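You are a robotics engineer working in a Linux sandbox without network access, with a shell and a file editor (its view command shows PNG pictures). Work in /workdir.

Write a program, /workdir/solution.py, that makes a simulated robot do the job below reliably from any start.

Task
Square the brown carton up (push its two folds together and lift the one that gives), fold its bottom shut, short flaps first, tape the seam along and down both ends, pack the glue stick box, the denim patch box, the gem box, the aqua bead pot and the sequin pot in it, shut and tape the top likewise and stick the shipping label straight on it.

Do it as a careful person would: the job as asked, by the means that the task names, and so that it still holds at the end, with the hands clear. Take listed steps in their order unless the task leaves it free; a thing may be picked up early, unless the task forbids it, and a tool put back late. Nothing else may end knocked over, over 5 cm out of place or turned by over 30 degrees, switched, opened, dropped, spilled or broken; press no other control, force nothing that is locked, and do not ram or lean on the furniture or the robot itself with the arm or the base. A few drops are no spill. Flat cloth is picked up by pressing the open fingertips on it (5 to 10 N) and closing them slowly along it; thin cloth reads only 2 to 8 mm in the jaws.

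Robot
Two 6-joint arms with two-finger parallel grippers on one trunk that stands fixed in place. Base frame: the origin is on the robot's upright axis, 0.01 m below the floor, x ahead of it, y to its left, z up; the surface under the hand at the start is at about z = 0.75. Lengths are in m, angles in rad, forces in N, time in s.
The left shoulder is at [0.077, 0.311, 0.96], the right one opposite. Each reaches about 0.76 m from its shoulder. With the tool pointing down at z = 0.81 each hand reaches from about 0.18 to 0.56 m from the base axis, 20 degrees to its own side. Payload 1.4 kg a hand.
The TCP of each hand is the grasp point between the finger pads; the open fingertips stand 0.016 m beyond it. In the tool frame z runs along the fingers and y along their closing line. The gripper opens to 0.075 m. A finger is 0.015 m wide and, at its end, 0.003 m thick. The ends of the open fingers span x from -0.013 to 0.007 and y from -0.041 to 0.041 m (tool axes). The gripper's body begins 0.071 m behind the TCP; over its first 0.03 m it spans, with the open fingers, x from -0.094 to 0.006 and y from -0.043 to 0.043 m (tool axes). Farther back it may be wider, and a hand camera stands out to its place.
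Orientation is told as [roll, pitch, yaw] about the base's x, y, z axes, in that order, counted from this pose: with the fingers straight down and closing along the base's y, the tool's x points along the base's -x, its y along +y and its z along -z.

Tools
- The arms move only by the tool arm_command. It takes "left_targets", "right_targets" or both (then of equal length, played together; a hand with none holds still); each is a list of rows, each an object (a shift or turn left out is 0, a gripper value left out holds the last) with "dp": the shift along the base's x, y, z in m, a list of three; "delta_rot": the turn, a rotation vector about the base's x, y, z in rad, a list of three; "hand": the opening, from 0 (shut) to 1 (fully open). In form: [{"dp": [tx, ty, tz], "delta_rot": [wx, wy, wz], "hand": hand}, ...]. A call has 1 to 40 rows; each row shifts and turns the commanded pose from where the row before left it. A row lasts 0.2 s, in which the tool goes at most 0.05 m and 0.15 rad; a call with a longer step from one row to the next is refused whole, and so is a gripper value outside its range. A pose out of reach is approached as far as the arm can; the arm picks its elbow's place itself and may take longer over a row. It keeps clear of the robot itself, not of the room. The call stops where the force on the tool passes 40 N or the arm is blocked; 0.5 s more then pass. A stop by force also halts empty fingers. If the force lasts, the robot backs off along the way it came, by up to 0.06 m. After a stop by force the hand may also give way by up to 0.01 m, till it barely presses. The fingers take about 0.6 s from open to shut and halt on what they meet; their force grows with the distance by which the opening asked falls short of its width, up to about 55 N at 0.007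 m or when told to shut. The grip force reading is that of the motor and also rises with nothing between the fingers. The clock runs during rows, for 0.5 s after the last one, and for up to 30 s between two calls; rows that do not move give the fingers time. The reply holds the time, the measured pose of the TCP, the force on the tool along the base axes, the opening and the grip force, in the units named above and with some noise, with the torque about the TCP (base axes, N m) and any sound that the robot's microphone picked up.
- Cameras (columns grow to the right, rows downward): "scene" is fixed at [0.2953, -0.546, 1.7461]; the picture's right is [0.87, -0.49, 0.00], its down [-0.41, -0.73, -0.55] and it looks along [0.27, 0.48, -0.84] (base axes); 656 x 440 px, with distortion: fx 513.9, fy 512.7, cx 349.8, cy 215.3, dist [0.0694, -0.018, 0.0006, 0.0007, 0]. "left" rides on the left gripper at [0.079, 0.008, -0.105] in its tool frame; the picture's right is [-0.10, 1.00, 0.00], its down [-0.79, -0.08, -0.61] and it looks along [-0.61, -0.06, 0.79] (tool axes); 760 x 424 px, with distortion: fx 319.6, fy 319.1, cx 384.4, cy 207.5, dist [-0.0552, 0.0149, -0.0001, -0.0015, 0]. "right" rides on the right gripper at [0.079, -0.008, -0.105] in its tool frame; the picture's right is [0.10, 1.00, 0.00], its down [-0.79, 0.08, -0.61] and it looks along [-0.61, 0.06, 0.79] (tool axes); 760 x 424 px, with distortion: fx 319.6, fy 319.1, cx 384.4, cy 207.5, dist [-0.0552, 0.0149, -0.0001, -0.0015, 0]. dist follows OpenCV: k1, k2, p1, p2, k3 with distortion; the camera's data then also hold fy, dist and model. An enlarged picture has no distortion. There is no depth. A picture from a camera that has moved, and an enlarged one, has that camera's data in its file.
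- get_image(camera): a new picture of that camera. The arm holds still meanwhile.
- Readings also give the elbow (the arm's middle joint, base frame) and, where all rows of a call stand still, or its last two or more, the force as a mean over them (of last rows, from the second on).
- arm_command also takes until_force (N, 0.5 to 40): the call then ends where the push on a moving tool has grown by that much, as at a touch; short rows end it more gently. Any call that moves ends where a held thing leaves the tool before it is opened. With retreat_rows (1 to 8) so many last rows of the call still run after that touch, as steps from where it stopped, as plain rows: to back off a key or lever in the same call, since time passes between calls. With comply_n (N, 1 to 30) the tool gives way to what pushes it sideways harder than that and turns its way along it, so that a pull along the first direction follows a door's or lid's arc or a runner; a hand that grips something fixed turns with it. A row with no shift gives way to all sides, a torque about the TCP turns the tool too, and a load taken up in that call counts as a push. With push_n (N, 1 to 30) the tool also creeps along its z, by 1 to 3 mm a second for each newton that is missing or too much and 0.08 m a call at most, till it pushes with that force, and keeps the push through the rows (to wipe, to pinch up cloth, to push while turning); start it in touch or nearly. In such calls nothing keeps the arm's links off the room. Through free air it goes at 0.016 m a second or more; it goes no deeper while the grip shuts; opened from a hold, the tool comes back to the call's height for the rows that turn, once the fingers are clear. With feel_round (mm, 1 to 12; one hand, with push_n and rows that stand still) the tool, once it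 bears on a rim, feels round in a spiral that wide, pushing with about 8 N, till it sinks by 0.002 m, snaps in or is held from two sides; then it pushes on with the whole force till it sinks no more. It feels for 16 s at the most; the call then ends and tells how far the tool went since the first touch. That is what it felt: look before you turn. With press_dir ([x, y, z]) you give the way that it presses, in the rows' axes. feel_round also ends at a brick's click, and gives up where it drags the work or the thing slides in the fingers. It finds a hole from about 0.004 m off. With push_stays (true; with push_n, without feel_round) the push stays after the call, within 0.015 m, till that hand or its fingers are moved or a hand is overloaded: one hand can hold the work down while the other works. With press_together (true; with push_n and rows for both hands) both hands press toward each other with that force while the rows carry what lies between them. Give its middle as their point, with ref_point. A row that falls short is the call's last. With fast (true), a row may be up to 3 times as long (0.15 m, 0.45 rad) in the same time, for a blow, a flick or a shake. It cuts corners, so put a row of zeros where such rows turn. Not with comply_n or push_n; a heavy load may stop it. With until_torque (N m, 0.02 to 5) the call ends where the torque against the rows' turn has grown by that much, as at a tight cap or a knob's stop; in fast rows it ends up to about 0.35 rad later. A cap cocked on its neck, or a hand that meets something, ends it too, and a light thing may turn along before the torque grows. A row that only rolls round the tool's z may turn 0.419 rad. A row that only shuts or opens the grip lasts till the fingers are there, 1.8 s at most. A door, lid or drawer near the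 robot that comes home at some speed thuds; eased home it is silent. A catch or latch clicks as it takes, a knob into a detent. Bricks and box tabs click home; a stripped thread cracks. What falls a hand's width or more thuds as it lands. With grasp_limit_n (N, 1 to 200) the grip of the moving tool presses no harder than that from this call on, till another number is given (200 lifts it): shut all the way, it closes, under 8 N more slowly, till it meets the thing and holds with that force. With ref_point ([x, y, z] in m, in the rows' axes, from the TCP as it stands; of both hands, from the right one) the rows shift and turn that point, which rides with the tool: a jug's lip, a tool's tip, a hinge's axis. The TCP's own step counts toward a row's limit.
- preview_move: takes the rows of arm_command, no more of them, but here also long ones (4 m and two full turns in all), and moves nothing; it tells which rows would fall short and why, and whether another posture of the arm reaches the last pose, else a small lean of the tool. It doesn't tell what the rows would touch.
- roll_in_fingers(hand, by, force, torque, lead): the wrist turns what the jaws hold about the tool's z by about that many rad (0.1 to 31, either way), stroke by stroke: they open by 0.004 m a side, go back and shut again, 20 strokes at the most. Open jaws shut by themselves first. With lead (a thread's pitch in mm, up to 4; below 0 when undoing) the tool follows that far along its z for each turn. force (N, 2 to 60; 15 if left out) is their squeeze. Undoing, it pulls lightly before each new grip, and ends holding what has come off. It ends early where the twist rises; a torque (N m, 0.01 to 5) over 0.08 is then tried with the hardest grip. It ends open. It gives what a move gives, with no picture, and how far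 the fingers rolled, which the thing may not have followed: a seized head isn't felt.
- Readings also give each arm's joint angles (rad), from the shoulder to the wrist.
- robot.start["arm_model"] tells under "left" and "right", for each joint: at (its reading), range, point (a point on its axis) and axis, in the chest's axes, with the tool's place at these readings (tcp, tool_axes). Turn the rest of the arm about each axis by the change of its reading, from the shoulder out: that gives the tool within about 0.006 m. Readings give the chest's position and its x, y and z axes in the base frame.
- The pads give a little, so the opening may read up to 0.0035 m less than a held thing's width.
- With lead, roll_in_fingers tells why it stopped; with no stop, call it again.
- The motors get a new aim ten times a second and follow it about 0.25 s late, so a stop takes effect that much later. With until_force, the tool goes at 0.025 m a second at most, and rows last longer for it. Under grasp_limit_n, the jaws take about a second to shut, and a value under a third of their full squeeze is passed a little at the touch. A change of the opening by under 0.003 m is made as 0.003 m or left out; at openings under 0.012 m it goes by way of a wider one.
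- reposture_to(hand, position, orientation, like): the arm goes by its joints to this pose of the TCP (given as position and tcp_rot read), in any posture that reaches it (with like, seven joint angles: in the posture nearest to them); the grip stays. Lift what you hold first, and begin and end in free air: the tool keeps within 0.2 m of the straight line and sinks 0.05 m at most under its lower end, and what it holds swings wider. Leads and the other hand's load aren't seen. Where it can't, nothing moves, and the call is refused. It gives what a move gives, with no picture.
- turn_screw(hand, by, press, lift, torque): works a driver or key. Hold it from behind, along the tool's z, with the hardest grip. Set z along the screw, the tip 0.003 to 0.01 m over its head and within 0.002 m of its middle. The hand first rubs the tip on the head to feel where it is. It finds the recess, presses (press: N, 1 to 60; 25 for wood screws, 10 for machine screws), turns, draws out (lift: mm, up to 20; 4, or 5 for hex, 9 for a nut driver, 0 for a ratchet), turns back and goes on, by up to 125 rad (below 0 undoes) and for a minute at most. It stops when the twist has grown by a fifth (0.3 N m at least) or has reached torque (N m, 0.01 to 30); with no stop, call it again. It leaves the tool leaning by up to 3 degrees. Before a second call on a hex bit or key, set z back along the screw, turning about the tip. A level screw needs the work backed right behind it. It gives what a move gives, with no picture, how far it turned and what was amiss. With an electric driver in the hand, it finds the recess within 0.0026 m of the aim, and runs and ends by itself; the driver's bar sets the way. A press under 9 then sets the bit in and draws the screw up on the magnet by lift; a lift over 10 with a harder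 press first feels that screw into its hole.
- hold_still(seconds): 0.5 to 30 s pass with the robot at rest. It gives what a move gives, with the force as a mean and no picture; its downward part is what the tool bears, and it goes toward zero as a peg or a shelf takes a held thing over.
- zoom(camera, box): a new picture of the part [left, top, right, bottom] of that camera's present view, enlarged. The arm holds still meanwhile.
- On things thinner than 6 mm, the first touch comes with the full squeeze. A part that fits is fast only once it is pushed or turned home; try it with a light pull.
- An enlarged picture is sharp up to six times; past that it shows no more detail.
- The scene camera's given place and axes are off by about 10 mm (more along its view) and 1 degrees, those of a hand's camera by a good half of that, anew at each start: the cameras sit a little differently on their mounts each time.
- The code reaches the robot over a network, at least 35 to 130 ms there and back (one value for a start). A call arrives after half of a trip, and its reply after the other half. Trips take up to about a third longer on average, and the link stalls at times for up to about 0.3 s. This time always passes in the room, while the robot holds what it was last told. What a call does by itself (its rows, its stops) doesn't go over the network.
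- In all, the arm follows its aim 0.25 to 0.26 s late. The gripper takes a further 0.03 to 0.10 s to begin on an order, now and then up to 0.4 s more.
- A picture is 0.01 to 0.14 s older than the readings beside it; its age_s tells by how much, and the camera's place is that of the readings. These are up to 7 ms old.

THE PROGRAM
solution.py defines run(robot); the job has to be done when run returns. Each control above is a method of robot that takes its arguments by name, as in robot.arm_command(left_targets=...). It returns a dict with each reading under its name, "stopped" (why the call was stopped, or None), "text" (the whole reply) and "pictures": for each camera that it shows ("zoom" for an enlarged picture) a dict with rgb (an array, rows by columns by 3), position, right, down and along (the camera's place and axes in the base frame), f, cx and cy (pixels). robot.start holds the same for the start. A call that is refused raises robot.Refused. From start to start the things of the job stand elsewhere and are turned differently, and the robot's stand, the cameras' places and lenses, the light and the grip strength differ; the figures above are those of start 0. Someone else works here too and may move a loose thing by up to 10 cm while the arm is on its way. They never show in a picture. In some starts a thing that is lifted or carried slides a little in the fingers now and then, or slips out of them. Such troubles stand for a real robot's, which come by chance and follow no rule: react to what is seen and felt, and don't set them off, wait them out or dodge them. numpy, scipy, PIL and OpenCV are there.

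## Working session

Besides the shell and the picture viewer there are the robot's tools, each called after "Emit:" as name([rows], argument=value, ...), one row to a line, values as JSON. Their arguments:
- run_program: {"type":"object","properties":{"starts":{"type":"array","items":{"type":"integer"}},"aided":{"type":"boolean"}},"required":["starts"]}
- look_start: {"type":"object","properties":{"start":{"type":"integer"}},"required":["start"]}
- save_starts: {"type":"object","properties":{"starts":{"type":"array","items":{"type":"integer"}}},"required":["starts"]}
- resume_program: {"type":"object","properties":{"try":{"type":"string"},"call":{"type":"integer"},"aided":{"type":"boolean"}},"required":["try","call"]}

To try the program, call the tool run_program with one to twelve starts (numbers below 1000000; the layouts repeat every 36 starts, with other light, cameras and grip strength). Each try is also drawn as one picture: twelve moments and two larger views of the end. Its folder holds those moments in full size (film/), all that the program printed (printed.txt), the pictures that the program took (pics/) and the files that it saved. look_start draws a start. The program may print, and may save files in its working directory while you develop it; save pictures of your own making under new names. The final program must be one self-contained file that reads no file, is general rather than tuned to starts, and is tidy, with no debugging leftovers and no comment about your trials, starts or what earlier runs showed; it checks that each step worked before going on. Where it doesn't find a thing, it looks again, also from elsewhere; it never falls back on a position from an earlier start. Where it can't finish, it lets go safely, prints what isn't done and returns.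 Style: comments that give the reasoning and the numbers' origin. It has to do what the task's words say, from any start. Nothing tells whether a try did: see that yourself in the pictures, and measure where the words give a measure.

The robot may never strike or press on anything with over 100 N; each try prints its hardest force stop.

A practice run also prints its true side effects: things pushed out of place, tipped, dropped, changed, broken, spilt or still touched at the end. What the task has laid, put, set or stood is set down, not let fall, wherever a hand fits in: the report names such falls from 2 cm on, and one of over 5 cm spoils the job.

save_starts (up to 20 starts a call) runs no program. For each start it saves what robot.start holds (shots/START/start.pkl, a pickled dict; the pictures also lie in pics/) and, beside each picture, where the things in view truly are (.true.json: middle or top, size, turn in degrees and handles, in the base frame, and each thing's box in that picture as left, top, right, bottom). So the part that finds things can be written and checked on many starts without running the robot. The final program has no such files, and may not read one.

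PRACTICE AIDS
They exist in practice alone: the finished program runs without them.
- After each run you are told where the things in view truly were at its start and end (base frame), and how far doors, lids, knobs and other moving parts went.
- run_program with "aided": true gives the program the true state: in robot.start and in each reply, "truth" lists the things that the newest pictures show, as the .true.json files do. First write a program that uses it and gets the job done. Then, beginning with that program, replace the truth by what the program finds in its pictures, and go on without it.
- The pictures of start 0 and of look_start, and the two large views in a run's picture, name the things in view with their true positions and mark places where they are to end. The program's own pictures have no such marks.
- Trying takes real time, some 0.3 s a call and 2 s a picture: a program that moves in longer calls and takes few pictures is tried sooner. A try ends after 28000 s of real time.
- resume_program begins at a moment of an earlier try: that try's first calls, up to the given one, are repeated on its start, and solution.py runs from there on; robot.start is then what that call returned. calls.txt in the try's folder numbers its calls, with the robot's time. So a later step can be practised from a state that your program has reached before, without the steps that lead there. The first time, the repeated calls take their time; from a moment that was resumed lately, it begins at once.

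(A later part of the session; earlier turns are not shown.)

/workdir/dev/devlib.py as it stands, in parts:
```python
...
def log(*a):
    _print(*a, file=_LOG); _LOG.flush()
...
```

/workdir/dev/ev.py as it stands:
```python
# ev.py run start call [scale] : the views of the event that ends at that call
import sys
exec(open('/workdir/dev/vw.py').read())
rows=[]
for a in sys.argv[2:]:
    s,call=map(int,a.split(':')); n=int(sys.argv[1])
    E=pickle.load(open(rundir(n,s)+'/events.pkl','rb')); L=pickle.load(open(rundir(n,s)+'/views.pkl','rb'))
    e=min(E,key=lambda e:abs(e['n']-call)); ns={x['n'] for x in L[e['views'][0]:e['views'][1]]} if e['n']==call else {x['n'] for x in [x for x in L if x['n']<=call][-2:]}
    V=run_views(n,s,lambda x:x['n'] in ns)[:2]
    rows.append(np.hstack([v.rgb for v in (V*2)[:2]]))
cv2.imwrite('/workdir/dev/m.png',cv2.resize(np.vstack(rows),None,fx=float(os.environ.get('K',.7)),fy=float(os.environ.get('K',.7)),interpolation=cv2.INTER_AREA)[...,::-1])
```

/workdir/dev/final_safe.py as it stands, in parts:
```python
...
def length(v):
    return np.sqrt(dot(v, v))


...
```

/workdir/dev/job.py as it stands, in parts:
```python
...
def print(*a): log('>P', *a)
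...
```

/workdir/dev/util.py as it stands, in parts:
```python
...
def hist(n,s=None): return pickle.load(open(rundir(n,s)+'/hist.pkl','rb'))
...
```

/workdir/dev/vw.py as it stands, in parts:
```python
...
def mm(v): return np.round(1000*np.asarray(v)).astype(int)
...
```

Emit:
run_program(starts=[1008,1012,1065,1023,1016,1018,1019,1021,1022,1024,1025,1027], aided=true)

```text
start 1008: the program ran to its end; ended at 2434 s after 1200 calls; force stops 0; side effects: none; picture: runs/079_start1008/film.png
truly, at the start (base frame, m): brown carton middle [0.478, -0.066, 0.739], turned -73.0 degrees; glue stick box middle [0.406, 0.19, 0.758], turned 91.0 degrees; brown carton inside top [0.435, -0.079, 0.826], turned -73.0 degrees; denim patch box middle [0.486, 0.192, 0.757], turned 91.0 degrees; gem box middle [0.568, 0.193, 0.759], turned 91.0 degrees; aqua bead pot middle [0.647, 0.149, 0.765], turned 91.0 degrees; sequin pot middle [0.645, 0.239, 0.765], turned 91.0 degrees; shipping label middle [0.696, -0.415, 0.813], turned -90.0 degrees; brown carton front bottom flap middle [0.388, -0.094, 0.739], turned to 0.0 degrees (shut 90.0, open 0.0); brown carton left bottom flap middle [0.381, -0.059, 0.746], turned to 0.0 degrees (shut 90.0, open 0.0); brown carton back bottom flap middle [0.439, -0.256, 0.749], turned to 0.0 degrees (shut 90.0, open 0.0); brown carton left wall middle [0.467, -0.032, 0.746], turned to 2.0 degrees (shut 90.0, open 0.0); brown carton back wall middle [0.528, -0.228, 0.749], turned to 178.0 degrees (shut 90.0, open 0.0); brown carton left top flap middle [0.553, -0.006, 0.746], turned to 0.0 degrees (shut 90.0, open 0.0); brown carton front top flap middle [0.567, -0.038, 0.739], turned to 0.0 degrees (shut 90.0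, open 0.0); brown carton back top flap middle [0.618, -0.2, 0.749], turned to 0.0 degrees (shut 90.0, open 0.0)
truly, at the end (base frame, m): brown carton middle [0.511, -0.017, 0.79], turned -42.0 degrees; shipping label middle [0.405, -0.091, 0.843], turned -133.0 degrees; red tape gun middle [0.486, -0.472, 0.767], turned -10.0 degrees; brown carton back wall middle [0.392, -0.143, 0.79], turned to 88.9 degrees (shut 90.0, open 0.0); brown carton back top flap middle [0.421, -0.111, 0.841], turned to 90.2 degrees (shut 90.0, open 0.0); brown carton right top flap middle [0.511, -0.132, 0.837], turned to 89.9 degrees (shut 90.0, open 0.0)
truly, parts that move: brown carton front bottom flap turns from 90 (shut) to 0 (open) degrees: 0 at the start, -2 to 90.4 on the way, 90 at the end; brown carton left bottom flap turns from 90 (shut) to 0 (open) degrees: 0 at the start, -6.1 to 136.5 on the way, 89.7 at the end; brown carton back bottom flap turns from 90 (shut) to 0 (open) degrees: 0 at the start, -2.8 to 90.4 on the way, 90 at the end; brown carton left wall turns from 90 (shut) to 0 (open) degrees: 2 at the start, 2 to 133.9 on the way, 91.1 at the end; brown carton back wall turns from 90 (shut) to 0 (open) degrees: 178 at the start, 46.1 to 178 on the way, 88.9 at the end; brown carton left top flap turns from 90 (shut) to 0 (open) degrees: 0 at the start, -53.7 to 141.3 on the way, 89.9 at the end; brown carton front top flap turns from 90 (shut) to 0 (open) degrees: 0 at the start, -4.5 to 90.3 on the way, 89.8 at the end; brown carton back top flap turns from 90 (shut) to 0 (open) degrees: 0 at the start, 0 to 90.3 on the way, 90.2 at the end

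start 1012: the program ran to its end; ended at 2048 s after 1035 calls; force stops 0; side effects: none; picture: runs/079_start1012/film.png
truly, at the start (base frame, m): brown carton middle [0.529, -0.127, 0.736], turned -90.0 degrees; glue stick box middle [0.679, 0.164, 0.754], turned -87.0 degrees; brown carton inside top [0.485, -0.127, 0.822], turned -90.0 degrees; denim patch box middle [0.599, 0.16, 0.753], turned -87.0 degrees; gem box middle [0.517, 0.155, 0.755], turned -87.0 degrees; aqua bead pot middle [0.437, 0.195, 0.761], turned -87.0 degrees; sequin pot middle [0.442, 0.105, 0.761], turned -87.0 degrees; shipping label middle [0.76, -0.427, 0.809], turned -99.0 degrees; brown carton right bottom flap middle [0.44, -0.332, 0.739], turned to -0.0 degrees (shut 90.0, open 0.0); brown carton back bottom flap middle [0.436, -0.297, 0.745], turned to 0.0 degrees (shut 90.0, open 0.0); red tape gun middle [0.533, -0.516, 0.763], turned 6.0 degrees; brown carton right wall middle [0.53, -0.332, 0.739], turned to 2.0 degrees (shut 90.0, open 0.0); brown carton back wall middle [0.53, -0.297, 0.745], turned to 178.0 degrees (shut 90.0, open 0.0)
truly, at the end (base frame, m): brown carton middle [0.502, -0.082, 0.786], turned -46.0 degrees; shipping label middle [0.411, -0.177, 0.839], turned -135.0 degrees; brown carton back wall middle [0.379, -0.204, 0.786], turned to 90.7 degrees (shut 90.0, open 0.0); brown carton back top flap middle [0.41, -0.174, 0.837], turned to 90.2 degrees (shut 90.0, open 0.0); red tape gun middle [0.537, -0.516, 0.763], turned 6.0 degrees; brown carton right top flap middle [0.495, -0.2, 0.833], turned to 90.0 degrees (shut 90.0, open 0.0); brown carton right wall middle [0.525, -0.231, 0.786], turned to 89.3 degrees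 (shut 90.0, open 0.0); brown carton back bottom flap middle [0.41, -0.174, 0.736], turned to 90.0 degrees (shut 90.0, open 0.0); brown carton left top flap middle [0.386, -0.087, 0.833], turned to 90.0 degrees (shut 90.0, open 0.0); brown carton front top flap middle [0.471, -0.112, 0.837], turned to 89.4 degrees (shut 90.0, open 0.0)
truly, parts that move: brown carton right bottom flap turns from 90 (shut) to 0 (open) degrees: -0 at the start, -1.8 to 149.5 on the way, 89.7 at the end; brown carton back bottom flap turns from 90 (shut) to 0 (open) degrees: 0 at the start, -6.4 to 90.3 on the way, 90 at the end; brown carton right wall turns from 90 (shut) to 0 (open) degrees: 2 at the start, 2 to 135 on the way, 89.3 at the end; brown carton back wall turns from 90 (shut) to 0 (open) degrees: 178 at the start, 45 to 178 on the way, 90.7 at the end; brown carton left bottom flap turns from 90 (shut) to 0 (open) degrees: 0 at the start, -5.3 to 157.5 on the way, 89.7 at the end; brown carton front bottom flap turns from 90 (shut) to 0 (open) degrees: 0 at the start, -2.6 to 90.5 on the way, 90 at the end; brown carton left wall turns from 90 (shut) to 0 (open) degrees: 2 at the start, 2 to 135 on the way, 89.3 at the end; brown carton left top flap turns from 90 (shut) to 0 (open) degrees: 0 at the start, -54.3 to 141.4 on the way, 90 at the end

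start 1065: the program ran to its end; ended at 1876 s after 899 calls; force stops 0; side effects: none; picture: runs/079_start1065/film.png
truly, at the start (base frame, m): brown carton middle [0.425, -0.105, 0.749], turned -98.0 degrees; glue stick box middle [0.588, 0.16, 0.768], turned -88.0 degrees; brown carton inside top [0.381, -0.098, 0.836], turned -98.0 degrees; denim patch box middle [0.508, 0.157, 0.767], turned -88.0 degrees; gem box middle [0.426, 0.154, 0.769], turned -88.0 degrees; aqua bead pot middle [0.347, 0.196, 0.775], turned -88.0 degrees; sequin pot middle [0.35, 0.106, 0.775], turned -88.0 degrees; shipping label middle [0.637, -0.413, 0.823], turned -87.0 degrees; brown carton back bottom flap middle [0.307, -0.259, 0.759], turned to 0.0 degrees (shut 90.0, open 0.0); brown carton back wall middle [0.4, -0.273, 0.759], turned to 178.0 degrees (shut 90.0, open 0.0); brown carton front bottom flap middle [0.332, -0.091, 0.749], turned to 0.0 degrees (shut 90.0, open 0.0); brown carton right bottom flap middle [0.306, -0.294, 0.752], turned to -0.0 degrees (shut 90.0, open 0.0); brown carton left bottom flap middle [0.341, -0.057, 0.756], turned to 0.0 degrees (shut 90.0, open 0.0); brown carton left wall middle [0.43, -0.07, 0.756], turned to 2.0 degrees (shut 90.0, open 0.0); brown carton back top flap middle [0.492, -0.287, 0.759], turned to 0.0 degrees (shut 90.0, open 0.0); brown carton front top flap middle [0.517, -0.119, 0.749], turned to 0.0 degrees (shut 90.0, open 0.0)
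truly, at the end (base frame, m): brown carton middle [0.512, -0.063, 0.8], turned -43.0 degrees; shipping label middle [0.401, -0.134, 0.853], turned -132.0 degrees; red tape gun middle [0.404, -0.509, 0.777], turned -16.0 degrees; brown carton back wall middle [0.391, -0.188, 0.8], turned to 88.8 degrees (shut 90.0, open 0.0); brown carton back top flap middle [0.42, -0.156, 0.851], turned to 90.2 degrees (shut 90.0, open 0.0); brown carton right top flap middle [0.51, -0.178, 0.847], turned to 89.9 degrees (shut 90.0, open 0.0); brown carton right wall middle [0.541, -0.208, 0.8], turned to 91.2 degrees (shut 90.0, open 0.0); brown carton back bottom flap middle [0.42, -0.156, 0.749], turned to 90.0 degrees (shut 90.0, open 0.0); brown carton left top flap middle [0.393, -0.073, 0.847], turned to 89.9 degrees (shut 90.0, open 0.0)
truly, parts that move: brown carton back bottom flap turns from 90 (shut) to 0 (open) degrees: 0 at the start, -8 to 90.3 on the way, 90 at the end; brown carton back wall turns from 90 (shut) to 0 (open) degrees: 178 at the start, 45 to 178 on the way, 88.8 at the end; brown carton front bottom flap turns from 90 (shut) to 0 (open) degrees: 0 at the start, -3 to 90.3 on the way, 90 at the end; brown carton right bottom flap turns from 90 (shut) to 0 (open) degrees: -0 at the start, -0.4 to 147.2 on the way, 89.7 at the end; brown carton left bottom flap turns from 90 (shut) to 0 (open) degrees: 0 at the start, -3.5 to 144 on the way, 89.7 at the end; brown carton left wall turns from 90 (shut) to 0 (open) degrees: 2 at the start, 2 to 135 on the way, 91.2 at the end; brown carton back top flap turns from 90 (shut) to 0 (open) degrees: 0 at the start, -0.8 to 90.3 on the way, 90.2 at the end; brown carton front top flap turns from 90 (shut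) to 0 (open) degrees: 0 at the start, -8.4 to 90.3 on the way, 90 at the end

start 1023: the program ran to its end; ended at 3761 s after 1870 calls; force stops 0; side effects: none; picture: runs/079_start1023/film.png
truly, at the start (base frame, m): brown carton middle [0.377, 0.097, 0.739], turned -86.0 degrees; glue stick box middle [0.472, 0.344, 0.757], turned -88.0 degrees; brown carton inside top [0.332, 0.093, 0.826], turned -86.0 degrees; denim patch box middle [0.392, 0.34, 0.756], turned -88.0 degrees; gem box middle [0.31, 0.337, 0.758], turned -88.0 degrees; aqua bead pot middle [0.23, 0.379, 0.764], turned -88.0 degrees; sequin pot middle [0.234, 0.289, 0.764], turned -88.0 degrees; shipping label middle [0.6, -0.207, 0.812], turned -87.0 degrees; brown carton front bottom flap middle [0.283, 0.09, 0.739], turned to 0.0 degrees (shut 90.0, open 0.0); brown carton back bottom flap middle [0.296, -0.08, 0.749], turned to 0.0 degrees (shut 90.0, open 0.0); brown carton left bottom flap middle [0.284, 0.125, 0.746], turned to 0.0 degrees (shut 90.0, open 0.0); order board middle [0.352, 0.339, 0.741], turned -88.0 degrees; brown carton right bottom flap middle [0.303, -0.115, 0.742], turned to -0.0 degrees (shut 90.0, open 0.0); brown carton back wall middle [0.39, -0.073, 0.749], turned to 178.0 degrees (shut 90.0, open 0.0); brown carton left wall middle [0.374, 0.132, 0.746], turned to 2.0 degrees (shut 90.0, open 0.0); brown carton right wall middle [0.392, -0.108, 0.742], turned to 2.0 degrees (shut 90.0, open 0.0)
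truly, at the end (base frame, m): brown carton middle [0.448, -0.103, 0.79], turned 158.0 degrees; shipping label middle [0.503, -0.103, 0.842], turned -130.0 degrees; red tape gun middle [0.4, -0.523, 0.766], turned 38.0 degrees; order board middle [0.352, 0.339, 0.741], turned -88.0 degrees; denim shorts middle [0.508, 0.593, 0.771], its own corners (two of the hem, then the upper outer ends) [[0.5, 0.547, 0.739], [0.629, 0.565, 0.739], [0.62, 0.669, 0.743], [0.471, 0.684, 0.739]], the middle of its top edge [0.581, 0.619, 0.739], 18% lying open
truly, parts that move: brown carton front bottom flap turns from 90 (shut) to 0 (open) degrees: 0 at the start, -2.3 to 90.3 on the way, 89.9 at the end; brown carton back bottom flap turns from 90 (shut) to 0 (open) degrees: 0 at the start, -7.4 to 90.3 on the way, 89.9 at the end; brown carton left bottom flap turns from 90 (shut) to 0 (open) degrees: 0 at the start, -0.1 to 150 on the way, 89.7 at the end; brown carton right bottom flap turns from 90 (shut) to 0 (open) degrees: -0 at the start, -1.3 to 136.6 on the way, 89.7 at the end; brown carton back wall turns from 90 (shut) to 0 (open) degrees: 178 at the start, 45 to 178 on the way, 89.6 at the end; brown carton left wall turns from 90 (shut) to 0 (open) degrees: 2 at the start, 2 to 135 on the way, 90.4 at the end; brown carton right wall turns from 90 (shut) to 0 (open) degrees: 2 at the start, 2 to 135 on the way, 90.4 at the end; brown carton left top flap turns from 90 (shut) to 0 (open) degrees: 0 at the start, -53.3 to 141.4 on the way, 89.7 at the end

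start 1016: the program ran to its end; ended at 1951 s after 993 calls; force stops 0; side effects: none; picture: runs/079_start1016/film.png
truly, at the start (base frame, m): brown carton middle [0.377, -0.063, 0.744], turned -107.0 degrees; glue stick box middle [0.287, 0.245, 0.762], turned 92.0 degrees; brown carton inside top [0.335, -0.05, 0.831], turned -107.0 degrees; denim patch box middle [0.367, 0.248, 0.761], turned 92.0 degrees; gem box middle [0.449, 0.25, 0.763], turned 92.0 degrees; aqua bead pot middle [0.528, 0.207, 0.769], turned 92.0 degrees; sequin pot middle [0.525, 0.297, 0.769], turned 92.0 degrees; shipping label middle [0.582, -0.371, 0.817], turned -87.0 degrees; brown carton front bottom flap middle [0.287, -0.036, 0.744], turned to 0.0 degrees (shut 90.0, open 0.0); brown carton left bottom flap middle [0.301, -0.003, 0.751], turned to 0.0 degrees (shut 90.0, open 0.0); brown carton back bottom flap middle [0.238, -0.199, 0.754], turned to 0.0 degrees (shut 90.0, open 0.0); brown carton left wall middle [0.387, -0.03, 0.751], turned to 2.0 degrees (shut 90.0, open 0.0); brown carton back wall middle [0.328, -0.226, 0.754], turned to 178.0 degrees (shut 90.0, open 0.0); brown carton right bottom flap middle [0.232, -0.233, 0.747], turned to -0.0 degrees (shut 90.0, open 0.0); brown carton left top flap middle [0.474, -0.056, 0.751], turned to 0.0 degrees (shut 90.0, open 0.0); brown carton front top flap middle [0.467, -0.091, 0.744], turned to 0.0 degrees (shut 90.0, open 0.0)
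truly, at the end (base frame, m): brown carton middle [0.506, 0.028, 0.795], turned -34.0 degrees; shipping label middle [0.409, -0.06, 0.847], turned -124.0 degrees; red tape gun middle [0.359, -0.431, 0.771], turned -21.0 degrees; order board middle [0.407, 0.249, 0.746], turned 92.0 degrees; denim shorts middle [0.578, 0.464, 0.776], its own corners (two of the hem, then the upper outer ends) [[0.566, 0.419, 0.744], [0.696, 0.424, 0.744], [0.698, 0.529, 0.748], [0.55, 0.558, 0.744]], the middle of its top edge [0.654, 0.482, 0.744], 18% lying open; label feeder middle [0.608, -0.37, 0.78], turned -87.0 degrees; brown carton back wall middle [0.41, -0.117, 0.795], turned to 90.6 degrees (shut 90.0, open 0.0)
truly, parts that move: brown carton front bottom flap turns from 90 (shut) to 0 (open) degrees: 0 at the start, -2.6 to 90.4 on the way, 90 at the end; brown carton left bottom flap turns from 90 (shut) to 0 (open) degrees: 0 at the start, -0.1 to 153.8 on the way, 89.7 at the end; brown carton back bottom flap turns from 90 (shut) to 0 (open) degrees: 0 at the start, -9.9 to 90.3 on the way, 90 at the end; brown carton left wall turns from 90 (shut) to 0 (open) degrees: 2 at the start, 2 to 134.2 on the way, 89.4 at the end; brown carton back wall turns from 90 (shut) to 0 (open) degrees: 178 at the start, 45.8 to 178 on the way, 90.6 at the end; brown carton right bottom flap turns from 90 (shut) to 0 (open) degrees: -0 at the start, -0 to 149.1 on the way, 89.7 at the end; brown carton left top flap turns from 90 (shut) to 0 (open) degrees: 0 at the start, -52.8 to 141.3 on the way, 89.9 at the end; brown carton front top flap turns from 90 (shut) to 0 (open) degrees: 0 at the start, -7.3 to 90.3 on the way, 89.9 at the end

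start 1018: the program ran to its end; ended at 2519 s after 1282 calls; force stops 0; side effects: none; picture: runs/079_start1018/film.png
truly, at the start (base frame, m): brown carton middle [0.385, -0.013, 0.748], turned -93.0 degrees; glue stick box middle [0.489, 0.232, 0.766], turned -95.0 degrees; brown carton inside top [0.34, -0.01, 0.834], turned -93.0 degrees; denim patch box middle [0.41, 0.239, 0.765], turned -95.0 degrees; gem box middle [0.328, 0.246, 0.767], turned -95.0 degrees; aqua bead pot middle [0.254, 0.298, 0.773], turned -95.0 degrees; sequin pot middle [0.246, 0.208, 0.773], turned -95.0 degrees; shipping label middle [0.551, -0.361, 0.821], turned -94.0 degrees; brown carton back bottom flap middle [0.281, -0.177, 0.757], turned to 0.0 degrees (shut 90.0, open 0.0); brown carton back wall middle [0.375, -0.182, 0.757], turned to 178.0 degrees (shut 90.0, open 0.0); brown carton front bottom flap middle [0.291, -0.007, 0.748], turned to 0.0 degrees (shut 90.0, open 0.0); brown carton right bottom flap middle [0.283, -0.212, 0.751], turned to -0.0 degrees (shut 90.0, open 0.0); brown carton left bottom flap middle [0.297, 0.028, 0.755], turned to 0.0 degrees (shut 90.0, open 0.0); brown carton left wall middle [0.387, 0.023, 0.755], turned to 2.0 degrees (shut 90.0, open 0.0); brown carton back top flap middle [0.469, -0.187, 0.757], turned to 0.0 degrees (shut 90.0, open 0.0); brown carton front top flap middle [0.478, -0.018, 0.748], turned to 0.0 degrees (shut 90.0, open 0.0)
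truly, at the end (base frame, m): brown carton middle [0.509, -0.02, 0.798], turned -41.0 degrees; shipping label middle [0.424, -0.125, 0.851], turned -131.0 degrees; red tape gun middle [0.34, -0.468, 0.775], turned -5.0 degrees; order board middle [0.37, 0.243, 0.75], turned -95.0 degrees; denim shorts middle [0.574, 0.481, 0.779], its own corners (two of the hem, then the upper outer ends) [[0.561, 0.436, 0.747], [0.692, 0.439, 0.747], [0.695, 0.543, 0.751], [0.548, 0.576, 0.748]], the middle of its top edge [0.651, 0.498, 0.747], 18% lying open; brown carton back wall middle [0.396, -0.152, 0.798], turned to 90.8 degrees (shut 90.0, open 0.0); label feeder middle [0.577, -0.363, 0.783], turned -94.0 degrees; brown carton back top flap middle [0.425, -0.119, 0.849], turned to 90.2 degrees (shut 90.0, open 0.0); brown carton right top flap middle [0.512, -0.138, 0.845], turned to 89.9 degrees (shut 90.0, open 0.0)
truly, parts that move: brown carton back bottom flap turns from 90 (shut) to 0 (open) degrees: 0 at the start, -9 to 90.4 on the way, 90 at the end; brown carton back wall turns from 90 (shut) to 0 (open) degrees: 178 at the start, 46.1 to 178 on the way, 90.8 at the end; brown carton front bottom flap turns from 90 (shut) to 0 (open) degrees: 0 at the start, -2.6 to 90.4 on the way, 90 at the end; brown carton right bottom flap turns from 90 (shut) to 0 (open) degrees: -0 at the start, -0 to 146.8 on the way, 89.7 at the end; brown carton left bottom flap turns from 90 (shut) to 0 (open) degrees: 0 at the start, -0.3 to 154.5 on the way, 89.7 at the end; brown carton left wall turns from 90 (shut) to 0 (open) degrees: 2 at the start, 2 to 133.9 on the way, 89.2 at the end; brown carton back top flap turns from 90 (shut) to 0 (open) degrees: 0 at the start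, -0.2 to 90.3 on the way, 90.2 at the end; brown carton front top flap turns from 90 (shut) to 0 (open) degrees: 0 at the start, -7.1 to 90.3 on the way, 89.9 at the end

start 1019: the program ran to its end; ended at 2600 s after 1309 calls; force stops 0; side effects: none; picture: runs/079_start1019/film.png
truly, at the start (base frame, m): brown carton middle [0.372, 0.126, 0.738], turned -84.0 degrees; glue stick box middle [0.218, 0.349, 0.756], turned 96.0 degrees; brown carton inside top [0.328, 0.121, 0.824], turned -84.0 degrees; denim patch box middle [0.297, 0.358, 0.755], turned 96.0 degrees; gem box middle [0.379, 0.367, 0.757], turned 96.0 degrees; aqua bead pot middle [0.461, 0.331, 0.763], turned 96.0 degrees; sequin pot middle [0.451, 0.421, 0.763], turned 96.0 degrees; shipping label middle [0.61, -0.197, 0.811], turned -84.0 degrees; brown carton back bottom flap middle [0.296, -0.053, 0.747], turned to 0.0 degrees (shut 90.0, open 0.0); order board middle [0.337, 0.362, 0.74], turned 96.0 degrees; brown carton right bottom flap middle [0.304, -0.087, 0.741], turned to -0.0 degrees (shut 90.0, open 0.0); brown carton front bottom flap middle [0.279, 0.116, 0.738], turned to 0.0 degrees (shut 90.0, open 0.0); brown carton back wall middle [0.39, -0.043, 0.747], turned to 178.0 degrees (shut 90.0, open 0.0); brown carton left bottom flap middle [0.279, 0.152, 0.745], turned to 0.0 degrees (shut 90.0, open 0.0); brown carton right wall middle [0.393, -0.078, 0.741], turned to 2.0 degrees (shut 90.0, open 0.0); brown carton left wall middle [0.369, 0.161, 0.745], turned to 2.0 degrees (shut 90.0, open 0.0)
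truly, at the end (base frame, m): brown carton middle [0.499, -0.108, 0.788], turned -52.0 degrees; shipping label middle [0.625, -0.203, 0.822], turned -67.0 degrees; red tape gun middle [0.398, -0.517, 0.765], turned 36.0 degrees; order board middle [0.337, 0.362, 0.74], turned 96.0 degrees; brown carton back wall middle [0.362, -0.216, 0.788], turned to 90.7 degrees (shut 90.0, open 0.0); brown carton back top flap middle [0.397, -0.189, 0.839], turned to 90.2 degrees (shut 90.0, open 0.0); brown carton right top flap middle [0.478, -0.224, 0.835], turned to 89.9 degrees (shut 90.0, open 0.0); brown carton right wall middle [0.505, -0.258, 0.788], turned to 89.3 degrees (shut 90.0, open 0.0); denim shorts middle [0.49, 0.639, 0.769], its own corners (two of the hem, then the upper outer ends) [[0.484, 0.593, 0.737], [0.612, 0.615, 0.737], [0.6, 0.719, 0.741], [0.45, 0.729, 0.738]], the middle of its top edge [0.563, 0.667, 0.737], 18% lying open; brown carton back bottom flap middle [0.397, -0.189, 0.738], turned to 90.0 degrees (shut 90.0, open 0.0); brown carton left top flap middle [0.383, -0.1, 0.835], turned to 89.9 degrees (shut 90.0, open 0.0); brown carton front top flap middle [0.464, -0.135, 0.839], turned to 90.0 degrees (shut 90.0, open 0.0)
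truly, parts that move: brown carton back bottom flap turns from 90 (shut) to 0 (open) degrees: 0 at the start, -22.7 to 90.3 on the way, 90 at the end; brown carton right bottom flap turns from 90 (shut) to 0 (open) degrees: -0 at the start, -0.3 to 149.2 on the way, 89.7 at the end; brown carton front bottom flap turns from 90 (shut) to 0 (open) degrees: 0 at the start, -22.7 to 90.3 on the way, 90 at the end; brown carton back wall turns from 90 (shut) to 0 (open) degrees: 178 at the start, 45 to 178 on the way, 90.7 at the end; brown carton left bottom flap turns from 90 (shut) to 0 (open) degrees: 0 at the start, -1.8 to 143.3 on the way, 89.7 at the end; brown carton right wall turns from 90 (shut) to 0 (open) degrees: 2 at the start, 2 to 135 on the way, 89.3 at the end; brown carton left wall turns from 90 (shut) to 0 (open) degrees: 2 at the start, 2 to 135 on the way, 89.3 at the end; brown carton back top flap turns from 90 (shut) to 0 (open) degrees: 0 at the start, -0.5 to 90.3 on the way, 90.2 at the end

start 1021: the program ran to its end; ended at 2241 s after 1171 calls; force stops 0; side effects: none; picture: runs/079_start1021/film.png
truly, at the start (base frame, m): brown carton middle [0.418, 0.033, 0.739], turned -94.0 degrees; glue stick box middle [0.548, 0.283, 0.757], turned -94.0 degrees; brown carton inside top [0.374, 0.036, 0.826], turned -94.0 degrees; denim patch box middle [0.468, 0.289, 0.756], turned -94.0 degrees; gem box middle [0.386, 0.296, 0.758], turned -94.0 degrees; aqua bead pot middle [0.312, 0.346, 0.764], turned -94.0 degrees; sequin pot middle [0.305, 0.257, 0.764], turned -94.0 degrees; shipping label middle [0.595, -0.327, 0.812], turned -94.0 degrees; order board middle [0.428, 0.293, 0.741], turned -94.0 degrees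; brown carton front bottom flap middle [0.325, 0.04, 0.739], turned to 0.0 degrees (shut 90.0, open 0.0); brown carton back bottom flap middle [0.312, -0.13, 0.749], turned to 0.0 degrees (shut 90.0, open 0.0); brown carton left bottom flap middle [0.331, 0.074, 0.746], turned to 0.0 degrees (shut 90.0, open 0.0); brown carton right bottom flap middle [0.313, -0.165, 0.742], turned to -0.0 degrees (shut 90.0, open 0.0); brown carton back wall middle [0.405, -0.137, 0.749], turned to 178.0 degrees (shut 90.0, open 0.0); brown carton left wall middle [0.421, 0.068, 0.746], turned to 2.0 degrees (shut 90.0, open 0.0); brown carton right wall middle [0.403, -0.172, 0.742], turned to 2.0 degrees (shut 90.0, open 0.0)
truly, at the end (base frame, m): brown carton middle [0.514, 0.117, 0.79], turned -33.0 degrees; shipping label middle [0.44, 0.009, 0.843], turned 58.0 degrees; red tape gun middle [0.366, -0.381, 0.766], turned -5.0 degrees; order board middle [0.428, 0.293, 0.741], turned -94.0 degrees; brown carton left wall middle [0.363, 0.111, 0.79], turned to 91.4 degrees (shut 90.0, open 0.0); brown carton left top flap middle [0.399, 0.087, 0.836], turned to 89.9 degrees (shut 90.0, open 0.0); denim shorts middle [0.625, 0.517, 0.771], its own corners (two of the hem, then the upper outer ends) [[0.611, 0.472, 0.739], [0.741, 0.471, 0.738], [0.748, 0.576, 0.743], [0.602, 0.612, 0.739]], the middle of its top edge [0.702, 0.531, 0.739], 18% lying open; label feeder middle [0.621, -0.329, 0.775], turned -94.0 degrees
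truly, parts that move: brown carton front bottom flap turns from 90 (shut) to 0 (open) degrees: 0 at the start, -2.2 to 90.4 on the way, 90 at the end; brown carton back bottom flap turns from 90 (shut) to 0 (open) degrees: 0 at the start, -8.7 to 90.3 on the way, 90 at the end; brown carton left bottom flap turns from 90 (shut) to 0 (open) degrees: 0 at the start, -2 to 151.8 on the way, 89.7 at the end; brown carton right bottom flap turns from 90 (shut) to 0 (open) degrees: -0 at the start, -0.9 to 147 on the way, 89.7 at the end; brown carton back wall turns from 90 (shut) to 0 (open) degrees: 178 at the start, 45 to 178 on the way, 88.6 at the end; brown carton left wall turns from 90 (shut) to 0 (open) degrees: 2 at the start, 2 to 135 on the way, 91.4 at the end; brown carton right wall turns from 90 (shut) to 0 (open) degrees: 2 at the start, 2 to 135 on the way, 91.4 at the end; brown carton front top flap turns from 90 (shut) to 0 (open) degrees: 0 at the start, -8.1 to 90.3 on the way, 89.9 at the end

start 1022: the program ran to its end; ended at 1955 s after 1014 calls; force stops 0; side effects: none; picture: runs/079_start1022/film.png
truly, at the start (base frame, m): brown carton middle [0.422, 0.011, 0.742], turned -104.0 degrees; glue stick box middle [0.433, 0.254, 0.76], turned 94.0 degrees; brown carton inside top [0.379, 0.022, 0.829], turned -104.0 degrees; denim patch box middle [0.513, 0.26, 0.759], turned 94.0 degrees; gem box middle [0.595, 0.266, 0.761], turned 94.0 degrees; aqua bead pot middle [0.676, 0.227, 0.767], turned 94.0 degrees; sequin pot middle [0.669, 0.316, 0.767], turned 94.0 degrees; shipping label middle [0.64, -0.319, 0.815], turned -93.0 degrees; brown carton back bottom flap middle [0.291, -0.132, 0.752], turned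 to 0.0 degrees (shut 90.0, open 0.0); brown carton back wall middle [0.382, -0.154, 0.752], turned to 178.0 degrees (shut 90.0, open 0.0); brown carton right bottom flap middle [0.286, -0.167, 0.745], turned to -0.0 degrees (shut 90.0, open 0.0); brown carton right wall middle [0.374, -0.188, 0.745], turned to 2.0 degrees (shut 90.0, open 0.0); brown carton front bottom flap middle [0.331, 0.033, 0.742], turned to 0.0 degrees (shut 90.0, open 0.0); brown carton left bottom flap middle [0.343, 0.067, 0.749], turned to 0.0 degrees (shut 90.0, open 0.0); brown carton left wall middle [0.431, 0.045, 0.749], turned to 2.0 degrees (shut 90.0, open 0.0); brown carton back top flap middle [0.473, -0.176, 0.752], turned to 0.0 degrees (shut 90.0, open 0.0)
truly, at the end (base frame, m): brown carton middle [0.505, -0.011, 0.793], turned -43.0 degrees; shipping label middle [0.452, -0.018, 0.845], turned -133.0 degrees; red tape gun middle [0.417, -0.423, 0.769], turned -12.0 degrees; brown carton back wall middle [0.384, -0.135, 0.793], turned to 88.5 degrees (shut 90.0, open 0.0); brown carton back top flap middle [0.413, -0.103, 0.843], turned to 90.1 degrees (shut 90.0, open 0.0); brown carton right top flap middle [0.503, -0.126, 0.839], turned to 89.8 degrees (shut 90.0, open 0.0); order board middle [0.553, 0.263, 0.744], turned 94.0 degrees; denim shorts middle [0.633, 0.513, 0.774], its own corners (two of the hem, then the upper outer ends) [[0.621, 0.468, 0.742], [0.751, 0.474, 0.741], [0.752, 0.578, 0.746], [0.605, 0.607, 0.742]], the middle of its top edge [0.709, 0.532, 0.742], 18% lying open
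truly, parts that move: brown carton back bottom flap turns from 90 (shut) to 0 (open) degrees: 0 at the start, -9.3 to 90.3 on the way, 90 at the end; brown carton back wall turns from 90 (shut) to 0 (open) degrees: 178 at the start, 46.1 to 178 on the way, 88.5 at the end; brown carton right bottom flap turns from 90 (shut) to 0 (open) degrees: -0 at the start, -0.3 to 141.4 on the way, 89.7 at the end; brown carton right wall turns from 90 (shut) to 0 (open) degrees: 2 at the start, 2 to 133.9 on the way, 91.5 at the end; brown carton front bottom flap turns from 90 (shut) to 0 (open) degrees: 0 at the start, -1.9 to 90.3 on the way, 90 at the end; brown carton left bottom flap turns from 90 (shut) to 0 (open) degrees: 0 at the start, -0.1 to 130.8 on the way, 89.7 at the end; brown carton left wall turns from 90 (shut) to 0 (open) degrees: 2 at the start, 2 to 133.9 on the way, 91.5 at the end; brown carton back top flap turns from 90 (shut) to 0 (open) degrees: 0 at the start, -2.9 to 90.3 on the way, 90.1 at the end

start 1024: the program ran to its end; ended at 2297 s after 1162 calls; force stops 0; side effects: none; picture: runs/079_start1024/film.png
truly, at the start (base frame, m): brown carton middle [0.387, 0.022, 0.749], turned -88.0 degrees; glue stick box middle [0.292, 0.296, 0.767], turned 89.0 degrees; brown carton inside top [0.342, 0.02, 0.836], turned -88.0 degrees; denim patch box middle [0.372, 0.295, 0.766], turned 89.0 degrees; gem box middle [0.454, 0.294, 0.768], turned 89.0 degrees; aqua bead pot middle [0.531, 0.248, 0.774], turned 89.0 degrees; sequin pot middle [0.532, 0.338, 0.774], turned 89.0 degrees; shipping label middle [0.613, -0.261, 0.823], turned -84.0 degrees; brown carton front bottom flap middle [0.293, 0.019, 0.749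], turned to 0.0 degrees (shut 90.0, open 0.0); brown carton left bottom flap middle [0.296, 0.054, 0.756], turned to 0.0 degrees (shut 90.0, open 0.0); brown carton back bottom flap middle [0.298, -0.151, 0.759], turned to 0.0 degrees (shut 90.0, open 0.0); brown carton left wall middle [0.386, 0.057, 0.756], turned to 2.0 degrees (shut 90.0, open 0.0); brown carton back wall middle [0.392, -0.148, 0.759], turned to 178.0 degrees (shut 90.0, open 0.0); brown carton right bottom flap middle [0.303, -0.186, 0.752], turned to -0.0 degrees (shut 90.0, open 0.0); brown carton right wall middle [0.393, -0.183, 0.752], turned to 2.0 degrees (shut 90.0, open 0.0); brown carton left top flap middle [0.476, 0.06, 0.756], turned to 0.0 degrees (shut 90.0, open 0.0)
truly, at the end (base frame, m): brown carton middle [0.53, 0.049, 0.8], turned -32.0 degrees; shipping label middle [0.432, -0.044, 0.853], turned -121.0 degrees; red tape gun middle [0.411, -0.391, 0.776], turned 16.0 degrees; order board middle [0.416, 0.295, 0.751], turned 89.0 degrees; denim shorts middle [0.504, 0.565, 0.781], its own corners (two of the hem, then the upper outer ends) [[0.498, 0.519, 0.749], [0.626, 0.542, 0.749], [0.614, 0.646, 0.753], [0.464, 0.654, 0.75]], the middle of its top edge [0.577, 0.594, 0.749], 18% lying open
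truly, parts that move: brown carton front bottom flap turns from 90 (shut) to 0 (open) degrees: 0 at the start, -22.6 to 90.3 on the way, 90 at the end; brown carton left bottom flap turns from 90 (shut) to 0 (open) degrees: 0 at the start, -2.9 to 141.5 on the way, 89.7 at the end; brown carton back bottom flap turns from 90 (shut) to 0 (open) degrees: 0 at the start, -21.3 to 90.3 on the way, 90 at the end; brown carton left wall turns from 90 (shut) to 0 (open) degrees: 2 at the start, 2 to 135 on the way, 89.3 at the end; brown carton back wall turns from 90 (shut) to 0 (open) degrees: 178 at the start, 45 to 178 on the way, 90.7 at the end; brown carton right bottom flap turns from 90 (shut) to 0 (open) degrees: -0 at the start, -0 to 144.7 on the way, 89.7 at the end; brown carton right wall turns from 90 (shut) to 0 (open) degrees: 2 at the start, 2 to 135 on the way, 89.3 at the end; brown carton left top flap turns from 90 (shut) to 0 (open) degrees: 0 at the start, -53.2 to 141.4 on the way, 89.9 at the end

start 1025: the program ran to its end; ended at 2107 s after 1041 calls; force stops 0; side effects: none; picture: runs/079_start1025/film.png
truly, at the start (base frame, m): brown carton middle [0.475, 0.101, 0.749], turned -80.0 degrees; glue stick box middle [0.552, 0.352, 0.767], turned -98.0 degrees; brown carton inside top [0.431, 0.093, 0.835], turned -80.0 degrees; denim patch box middle [0.473, 0.363, 0.766], turned -98.0 degrees; gem box middle [0.391, 0.374, 0.768], turned -98.0 degrees; aqua bead pot middle [0.32, 0.43, 0.774], turned -98.0 degrees; sequin pot middle [0.308, 0.341, 0.774], turned -98.0 degrees; shipping label middle [0.672, -0.239, 0.822], turned -84.0 degrees; brown carton back bottom flap middle [0.413, -0.083, 0.758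], turned to 0.0 degrees (shut 90.0, open 0.0); brown carton front bottom flap middle [0.382, 0.084, 0.749], turned to 0.0 degrees (shut 90.0, open 0.0); brown carton left bottom flap middle [0.38, 0.119, 0.755], turned to 0.0 degrees (shut 90.0, open 0.0); brown carton right bottom flap middle [0.423, -0.117, 0.752], turned to -0.0 degrees (shut 90.0, open 0.0); brown carton back wall middle [0.505, -0.067, 0.758], turned to 178.0 degrees (shut 90.0, open 0.0); brown carton left wall middle [0.468, 0.135, 0.755], turned to 2.0 degrees (shut 90.0, open 0.0); brown carton right wall middle [0.511, -0.101, 0.752], turned to 2.0 degrees (shut 90.0, open 0.0); brown carton back top flap middle [0.597, -0.05, 0.758], turned to 0.0 degrees (shut 90.0, open 0.0)
truly, at the end (base frame, m): brown carton middle [0.393, 0.025, 0.799], turned 120.0 degrees; shipping label middle [0.448, 0.022, 0.852], turned 29.0 degrees; order board middle [0.433, 0.369, 0.751], turned -98.0 degrees; red tape gun middle [0.463, -0.307, 0.776], turned 0.0 degrees; brown carton right wall middle [0.408, 0.173, 0.799], turned to 90.8 degrees (shut 90.0, open 0.0); brown carton right top flap middle [0.429, 0.135, 0.846], turned to 89.9 degrees (shut 90.0, open 0.0)
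truly, parts that move: brown carton back bottom flap turns from 90 (shut) to 0 (open) degrees: 0 at the start, -7.2 to 90.5 on the way, 90 at the end; brown carton front bottom flap turns from 90 (shut) to 0 (open) degrees: 0 at the start, -2.8 to 90.3 on the way, 90 at the end; brown carton left bottom flap turns from 90 (shut) to 0 (open) degrees: 0 at the start, -1 to 148.5 on the way, 89.7 at the end; brown carton right bottom flap turns from 90 (shut) to 0 (open) degrees: -0 at the start, -1.2 to 163.4 on the way, 89.7 at the end; brown carton back wall turns from 90 (shut) to 0 (open) degrees: 178 at the start, 45 to 178 on the way, 89.2 at the end; brown carton left wall turns from 90 (shut) to 0 (open) degrees: 2 at the start, 2 to 135 on the way, 90.8 at the end; brown carton right wall turns from 90 (shut) to 0 (open) degrees: 2 at the start, 2 to 135 on the way, 90.8 at the end; brown carton back top flap turns from 90 (shut) to 0 (open) degrees: 0 at the start, -7.3 to 90.3 on the way, 89.7 at the end

start 1027: the program ran to its end; ended at 2029 s after 978 calls; force stops 0; side effects: none; picture: runs/079_start1027/film.png
truly, at the start (base frame, m): brown carton middle [0.491, 0.066, 0.748], turned -68.0 degrees; glue stick box middle [0.636, 0.333, 0.767], turned -88.0 degrees; brown carton inside top [0.45, 0.049, 0.835], turned -68.0 degrees; denim patch box middle [0.556, 0.331, 0.766], turned -88.0 degrees; gem box middle [0.474, 0.328, 0.768], turned -88.0 degrees; aqua bead pot middle [0.395, 0.371, 0.774], turned -88.0 degrees; sequin pot middle [0.398, 0.281, 0.774], turned -88.0 degrees; shipping label middle [0.709, -0.255, 0.822], turned -96.0 degrees; brown carton left bottom flap middle [0.395, 0.066, 0.755], turned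 to 0.0 degrees (shut 90.0, open 0.0); brown carton front bottom flap middle [0.404, 0.031, 0.748], turned to 0.0 degrees (shut 90.0, open 0.0); brown carton back bottom flap middle [0.466, -0.127, 0.758], turned to 0.0 degrees (shut 90.0, open 0.0); brown carton left wall middle [0.478, 0.099, 0.755], turned to 2.0 degrees (shut 90.0, open 0.0); brown carton right bottom flap middle [0.483, -0.158, 0.751], turned to -0.0 degrees (shut 90.0, open 0.0); brown carton back wall middle [0.553, -0.092, 0.758], turned to 178.0 degrees (shut 90.0, open 0.0); brown carton right wall middle [0.566, -0.125, 0.751], turned to 2.0 degrees (shut 90.0, open 0.0); brown carton left top flap middle [0.562, 0.131, 0.755], turned to 0.0 degrees (shut 90.0, open 0.0)
truly, at the end (base frame, m): brown carton middle [0.504, -0.009, 0.799], turned -41.0 degrees; shipping label middle [0.419, -0.109, 0.852], turned -131.0 degrees; red tape gun middle [0.487, -0.352, 0.776], turned 3.0 degrees; order board middle [0.517, 0.329, 0.751], turned -88.0 degrees; brown carton back wall middle [0.39, -0.14, 0.799], turned to 90.4 degrees (shut 90.0, open 0.0); brown carton back top flap middle [0.419, -0.107, 0.85], turned to 90.1 degrees (shut 90.0, open 0.0); brown carton right top flap middle [0.506, -0.127, 0.846], turned to 89.9 degrees (shut 90.0, open 0.0)
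truly, parts that move: brown carton left bottom flap turns from 90 (shut) to 0 (open) degrees: 0 at the start, -1.9 to 151.3 on the way, 89.7 at the end; brown carton front bottom flap turns from 90 (shut) to 0 (open) degrees: 0 at the start, 0 to 90.4 on the way, 90 at the end; brown carton back bottom flap turns from 90 (shut) to 0 (open) degrees: 0 at the start, -5.9 to 90.3 on the way, 90 at the end; brown carton left wall turns from 90 (shut) to 0 (open) degrees: 2 at the start, 2 to 133.4 on the way, 89.6 at the end; brown carton right bottom flap turns from 90 (shut) to 0 (open) degrees: -0 at the start, -1.3 to 151.5 on the way, 89.7 at the end; brown carton back wall turns from 90 (shut) to 0 (open) degrees: 178 at the start, 46.6 to 178 on the way, 90.4 at the end; brown carton right wall turns from 90 (shut) to 0 (open) degrees: 2 at the start, 2 to 133.4 on the way, 89.6 at the end; brown carton left top flap turns from 90 (shut) to 0 (open) degrees: 0 at the start, -54.1 to 141.4 on the way, 89.9 at the end
```

```bash
cd /workdir && cat > dev/G <<'E'
#!/bin/bash
for d in /workdir/runs/$(printf %03d $1)_start*; do echo "== ${d##*start}"; grep -n '^>P\|BUG\|GAVE' $d/log.txt | cut -c1-130 | sed 's/>P While //'; done | tr '\n' ' ' | sed 's/==/\n/g'; echo
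E
chmod +x dev/G; dev/G 79; W=150 dev/X 79 1019 11 | head -24
```

```text
 1008 597:packing: the jaws missed the denim patch box. 631:packing: the denim patch box has got to where it is hard to reach. 
 1012 945:sticking the label on: the label stayed on its feeder. 
 1016 
 1018 441:taping the bottom: the tape was not heard to run all the way. 474:taping the bottom: the left hand can't reach [ 0.438 -0.093  1.019]. 512:taping the bottom: the left hand can't reach [ 0.438 -0.093  1.019]. 557:taping the bottom: the left hand can't reach [ 0.438 -0.093  1.019]. 602:taping the bottom: the left hand can't reach [ 0.438 -0.093  1.019]. 647:taping the bottom: the left hand can't reach [ 0.438 -0.092  1.019]. 1119:taping the top: a move was cut short (stopped in row 7 (right hand): the held thing left the tool; the commanded pos 1156:taping the top: the tape gun is no longer in the right hand. 
 1019 1080:sticking the label on: the label can't be made out on its feeder. 1111:sticking the label on: the label can't be made out on its feeder. 1150:sticking the label on: the label can't be made out on its feeder. 1185:sticking the label on: the label can't be made out on its feeder. 1223:sticking the label on: the label can't be made out on its feeder. 1262:sticking the label on: the label can't be made out on its feeder. 1297:sticking the label on: the label can't be made out on its feeder. 1306:> GAVE UP 11 
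 1021 414:taping the bottom: the tape gun has slid in the fingers. 782:folding the short top flaps: the carton can't be brought to where the hands reach it. 
 1022 
 1023 73:laying the tape gun ready: the tape gun is no longer in the right hand. 109:laying the tape gun ready: the tape gun is no longer in the right hand. 535:taping the bottom: the tape does not hold the seam shut. 961:folding the short top flaps: the carton can't be brought to where the hands reach it. 1149:folding the long top flaps: the carton can't be brought to where the hands reach it. 1229:folding the long top flaps: the carton can't be brought to where the hands reach it. 1309:folding the long top flaps: the carton can't be brought to where the hands reach it. 1623:sticking the label on: the label is not straight. 1676:sticking the label on: the label is not straight. 1729:sticking the label on: the label is not straight. 1782:sticking the label on: the label is not straight. 1835:sticking the label on: the label is not straight. 1888:sticking the label on: the label is not straight. 1941:sticking the label on: the label is not straight. 1950:> GAVE UP 11 
 1024 
 1025 
 1027 674:packing: the jaws missed the glue stick box. 
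 1065 
> STEP 11 #1031 t=2187
> #1036 C (.430,-.163,38) up1 c89 90,90,90,90 90,90,90,90 | moved d[2 1 0] r1 c1 f-0@3 
> #1046 locate label feeder True [-21 -4 0] 3
>P While sticking the label on: the label can't be made out on its feeder.
> #1068 C (.430,-.163,38) up1 c89 90,90,90,90 90,90,90,90 | moved d[1 1 0] r0 c1 f-0@3 
> #1073 C (.430,-.163,38) up1 c89 90,90,90,90 90,90,90,90 | moved d[1 0 0] r1 c1 f-0@3 
> #1083 locate label feeder True [-18 -9 0] -4
>P While sticking the label on: the label can't be made out on its feeder.
> #1105 C (.430,-.163,38) up1 c89 90,90,90,90 90,90,90,90 | moved d[1 0 0] r0 c0 f-0@3 
> #1110 C (.430,-.163,38) up1 c89 90,90,90,90 90,90,90,90 | moved d[1 0 0] r1 c1 f-0@3 
> #1120 locate label feeder False [-18 -9 0] -4
> #1123 locate label feeder False [-18 -9 0] -4
> #1126 locate label feeder True [-17 -10 0] -3
>P While sticking the label on: the label can't be made out on its feeder.
> #1148 C (.430,-.163,38) up1 c89 90,90,90,90 90,90,90,90 | moved d[1 0 0] r1 c1 f-0@3 
> #1153 C (.430,-.163,38) up1 c89 90,90,90,90 90,90,90,90 | moved d[1 1 0] r0 c0 f-0@3 
> #1163 locate label feeder False [-17 -10 0] -3
> #1166 locate label feeder True [-18 -11 0] -6
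>P While sticking the label on: the label can't be made out on its feeder.
> #1188 C (.430,-.163,38) up1 c89 90,90,90,90 90,90,90,90 | moved d[1 1 0] r1 c0 f-0@3 
> #1193 C (.430,-.163,38) up1 c89 90,90,90,90 90,90,90,90 | moved d[1 0 0] r0 c0 f-0@3 
> #1203 locate label feeder False [-18 -11 0] -6
> #1206 locate label feeder False [-18 -11 0] -6
> #1209 locate label feeder True [-19 -7 0] 0
```

```bash
cd /workdir && cat > dev/trk.py <<'E'
# trk.py run start name : when a thing truly moved
exec(open('/workdir/dev/vw.py').read())
n,s,name=int(sys.argv[1]),int(sys.argv[2]),sys.argv[3]; last=None; ln=0
for h in hist(n,s):
    for t in h.get('truth') or []:
        if t['name']==name:
            c=np.array(t['centre']); y=[v for k,v in t.items() if 'turn' in k or 'yaw' in k]
            if last is None or length(c-last)>0.0015: print(f"#{ln}-{h['n']}",mm(c),y,end=' | ')
            last=c; ln=h['n']
print()
E
python3 dev/trk.py 79 1019 'shipping label'; python3 dev/trk.py 79 1019 'label feeder'; grep '^> STEP' runs/079_start1019/log.txt | cut -d' ' -f3,4 | tr '\n' ' '; echo; python3 dev/trk.py 79 1023 'shipping label';  grep '^> STEP' runs/079_start1023/log.txt | cut -d' ' -f3,4 | tr '\n' ' '; echo; python3 dev/trk.py 79 1012 'shipping label'; K=0.6 python3 dev/ev.py 79 1019:1046
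```

```text
#0-1 [ 610 -197  811] [-84.0] | #723-724 [ 613 -207  811] [-67.0] | #872-873 [ 617 -206  813] [-67.0] | #1012-1013 [ 624 -204  821] [-67.0] | #1013-1014 [ 625 -203  822] [-67.0] | 
#0-21 [ 636 -194  773] [-84.0] | 
0 #0 1 #76 2 #92 3 #132 4 #351 5 #424 6 #522 7 #548 8 #716 9 #817 10 #962 11 #1031 
#0-1 [ 600 -207  812] [-87.0] | #1482-1483 [ 601 -207  816] [-87.0] | #1483-1484 [ 584 -206  863] [-87.0] | #1487-1488 [508 -68 878] [-114.0] | #1488-1489 [514 -70 888] [-114.0] | #1491-1492 [ 377 -155  949] [-100.0] | #1496-1497 [512 -79 883] [-120.0] | #1497-1498 [514 -79 888] [-120.0] | #1500-1501 [ 377 -158  941] [-102.0] | #1501-1502 [ 379 -158  941] [-102.0] | #1505-1506 [512 -92 882] [-130.0] | #1506-1507 [515 -91 893] [-130.0] | #1507-1508 [515 -92 890] [-131.0] | #1508-1509 [513 -95 880] [-131.0] | #1509-1510 [515 -95 883] [-130.0] | #1510-1511 [495 -89 847] [-131.0] | #1518-1519 [494 -89 846] [-131.0] | #1586-1587 [491 -89 842] [-132.0] | #1648-1649 [492 -91 842] [-132.0] | #1701-1702 [494 -92 842] [-132.0] | #1752-1753 [499 -97 842] [-131.0] | #1790-1791 [ 501 -100  842] [-130.0] | #1835-1836 [ 503 -102  842] [-130.0] | #1841-1842 [ 504 -103  842] [-130.0] | 
0 #0 1 #76 2 #154 3 #195 4 #358 5 #457 6 #608 7 #663 8 #848 9 #1029 10 #1359 11 #1457 
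#0-1 [ 760 -427  809] [-99.0] | #947-948 [ 761 -428  814] [-99.0] | #948-949 [ 737 -424  857] [-99.0] | #952-953 [ 433 -195  879] [-133.0] | #955-956 [ 436 -202  880] [-134.0] | #956-957 [ 437 -201  884] [-134.0] | #957-958 [ 436 -199  885] [-134.0] | #958-959 [ 421 -185  844] [-134.0] | #967-968 [ 419 -183  843] [-134.0] | #968-969 [ 416 -182  840] [-134.0] | #975-976 [ 415 -180  840] [-135.0] | #976-977 [ 417 -183  840] [-134.0] | #977-978 [ 416 -181  840] [-135.0] | #979-980 [ 414 -180  840] [-135.0] | #987-988 [ 417 -184  839] [-135.0] | #988-989 [ 414 -180  839] [-135.0] | #990-991 [ 413 -179  839] [-135.0] | #994-995 [ 410 -176  839] [-135.0] | #995-996 [ 412 -178  839] [-135.0] | 
```

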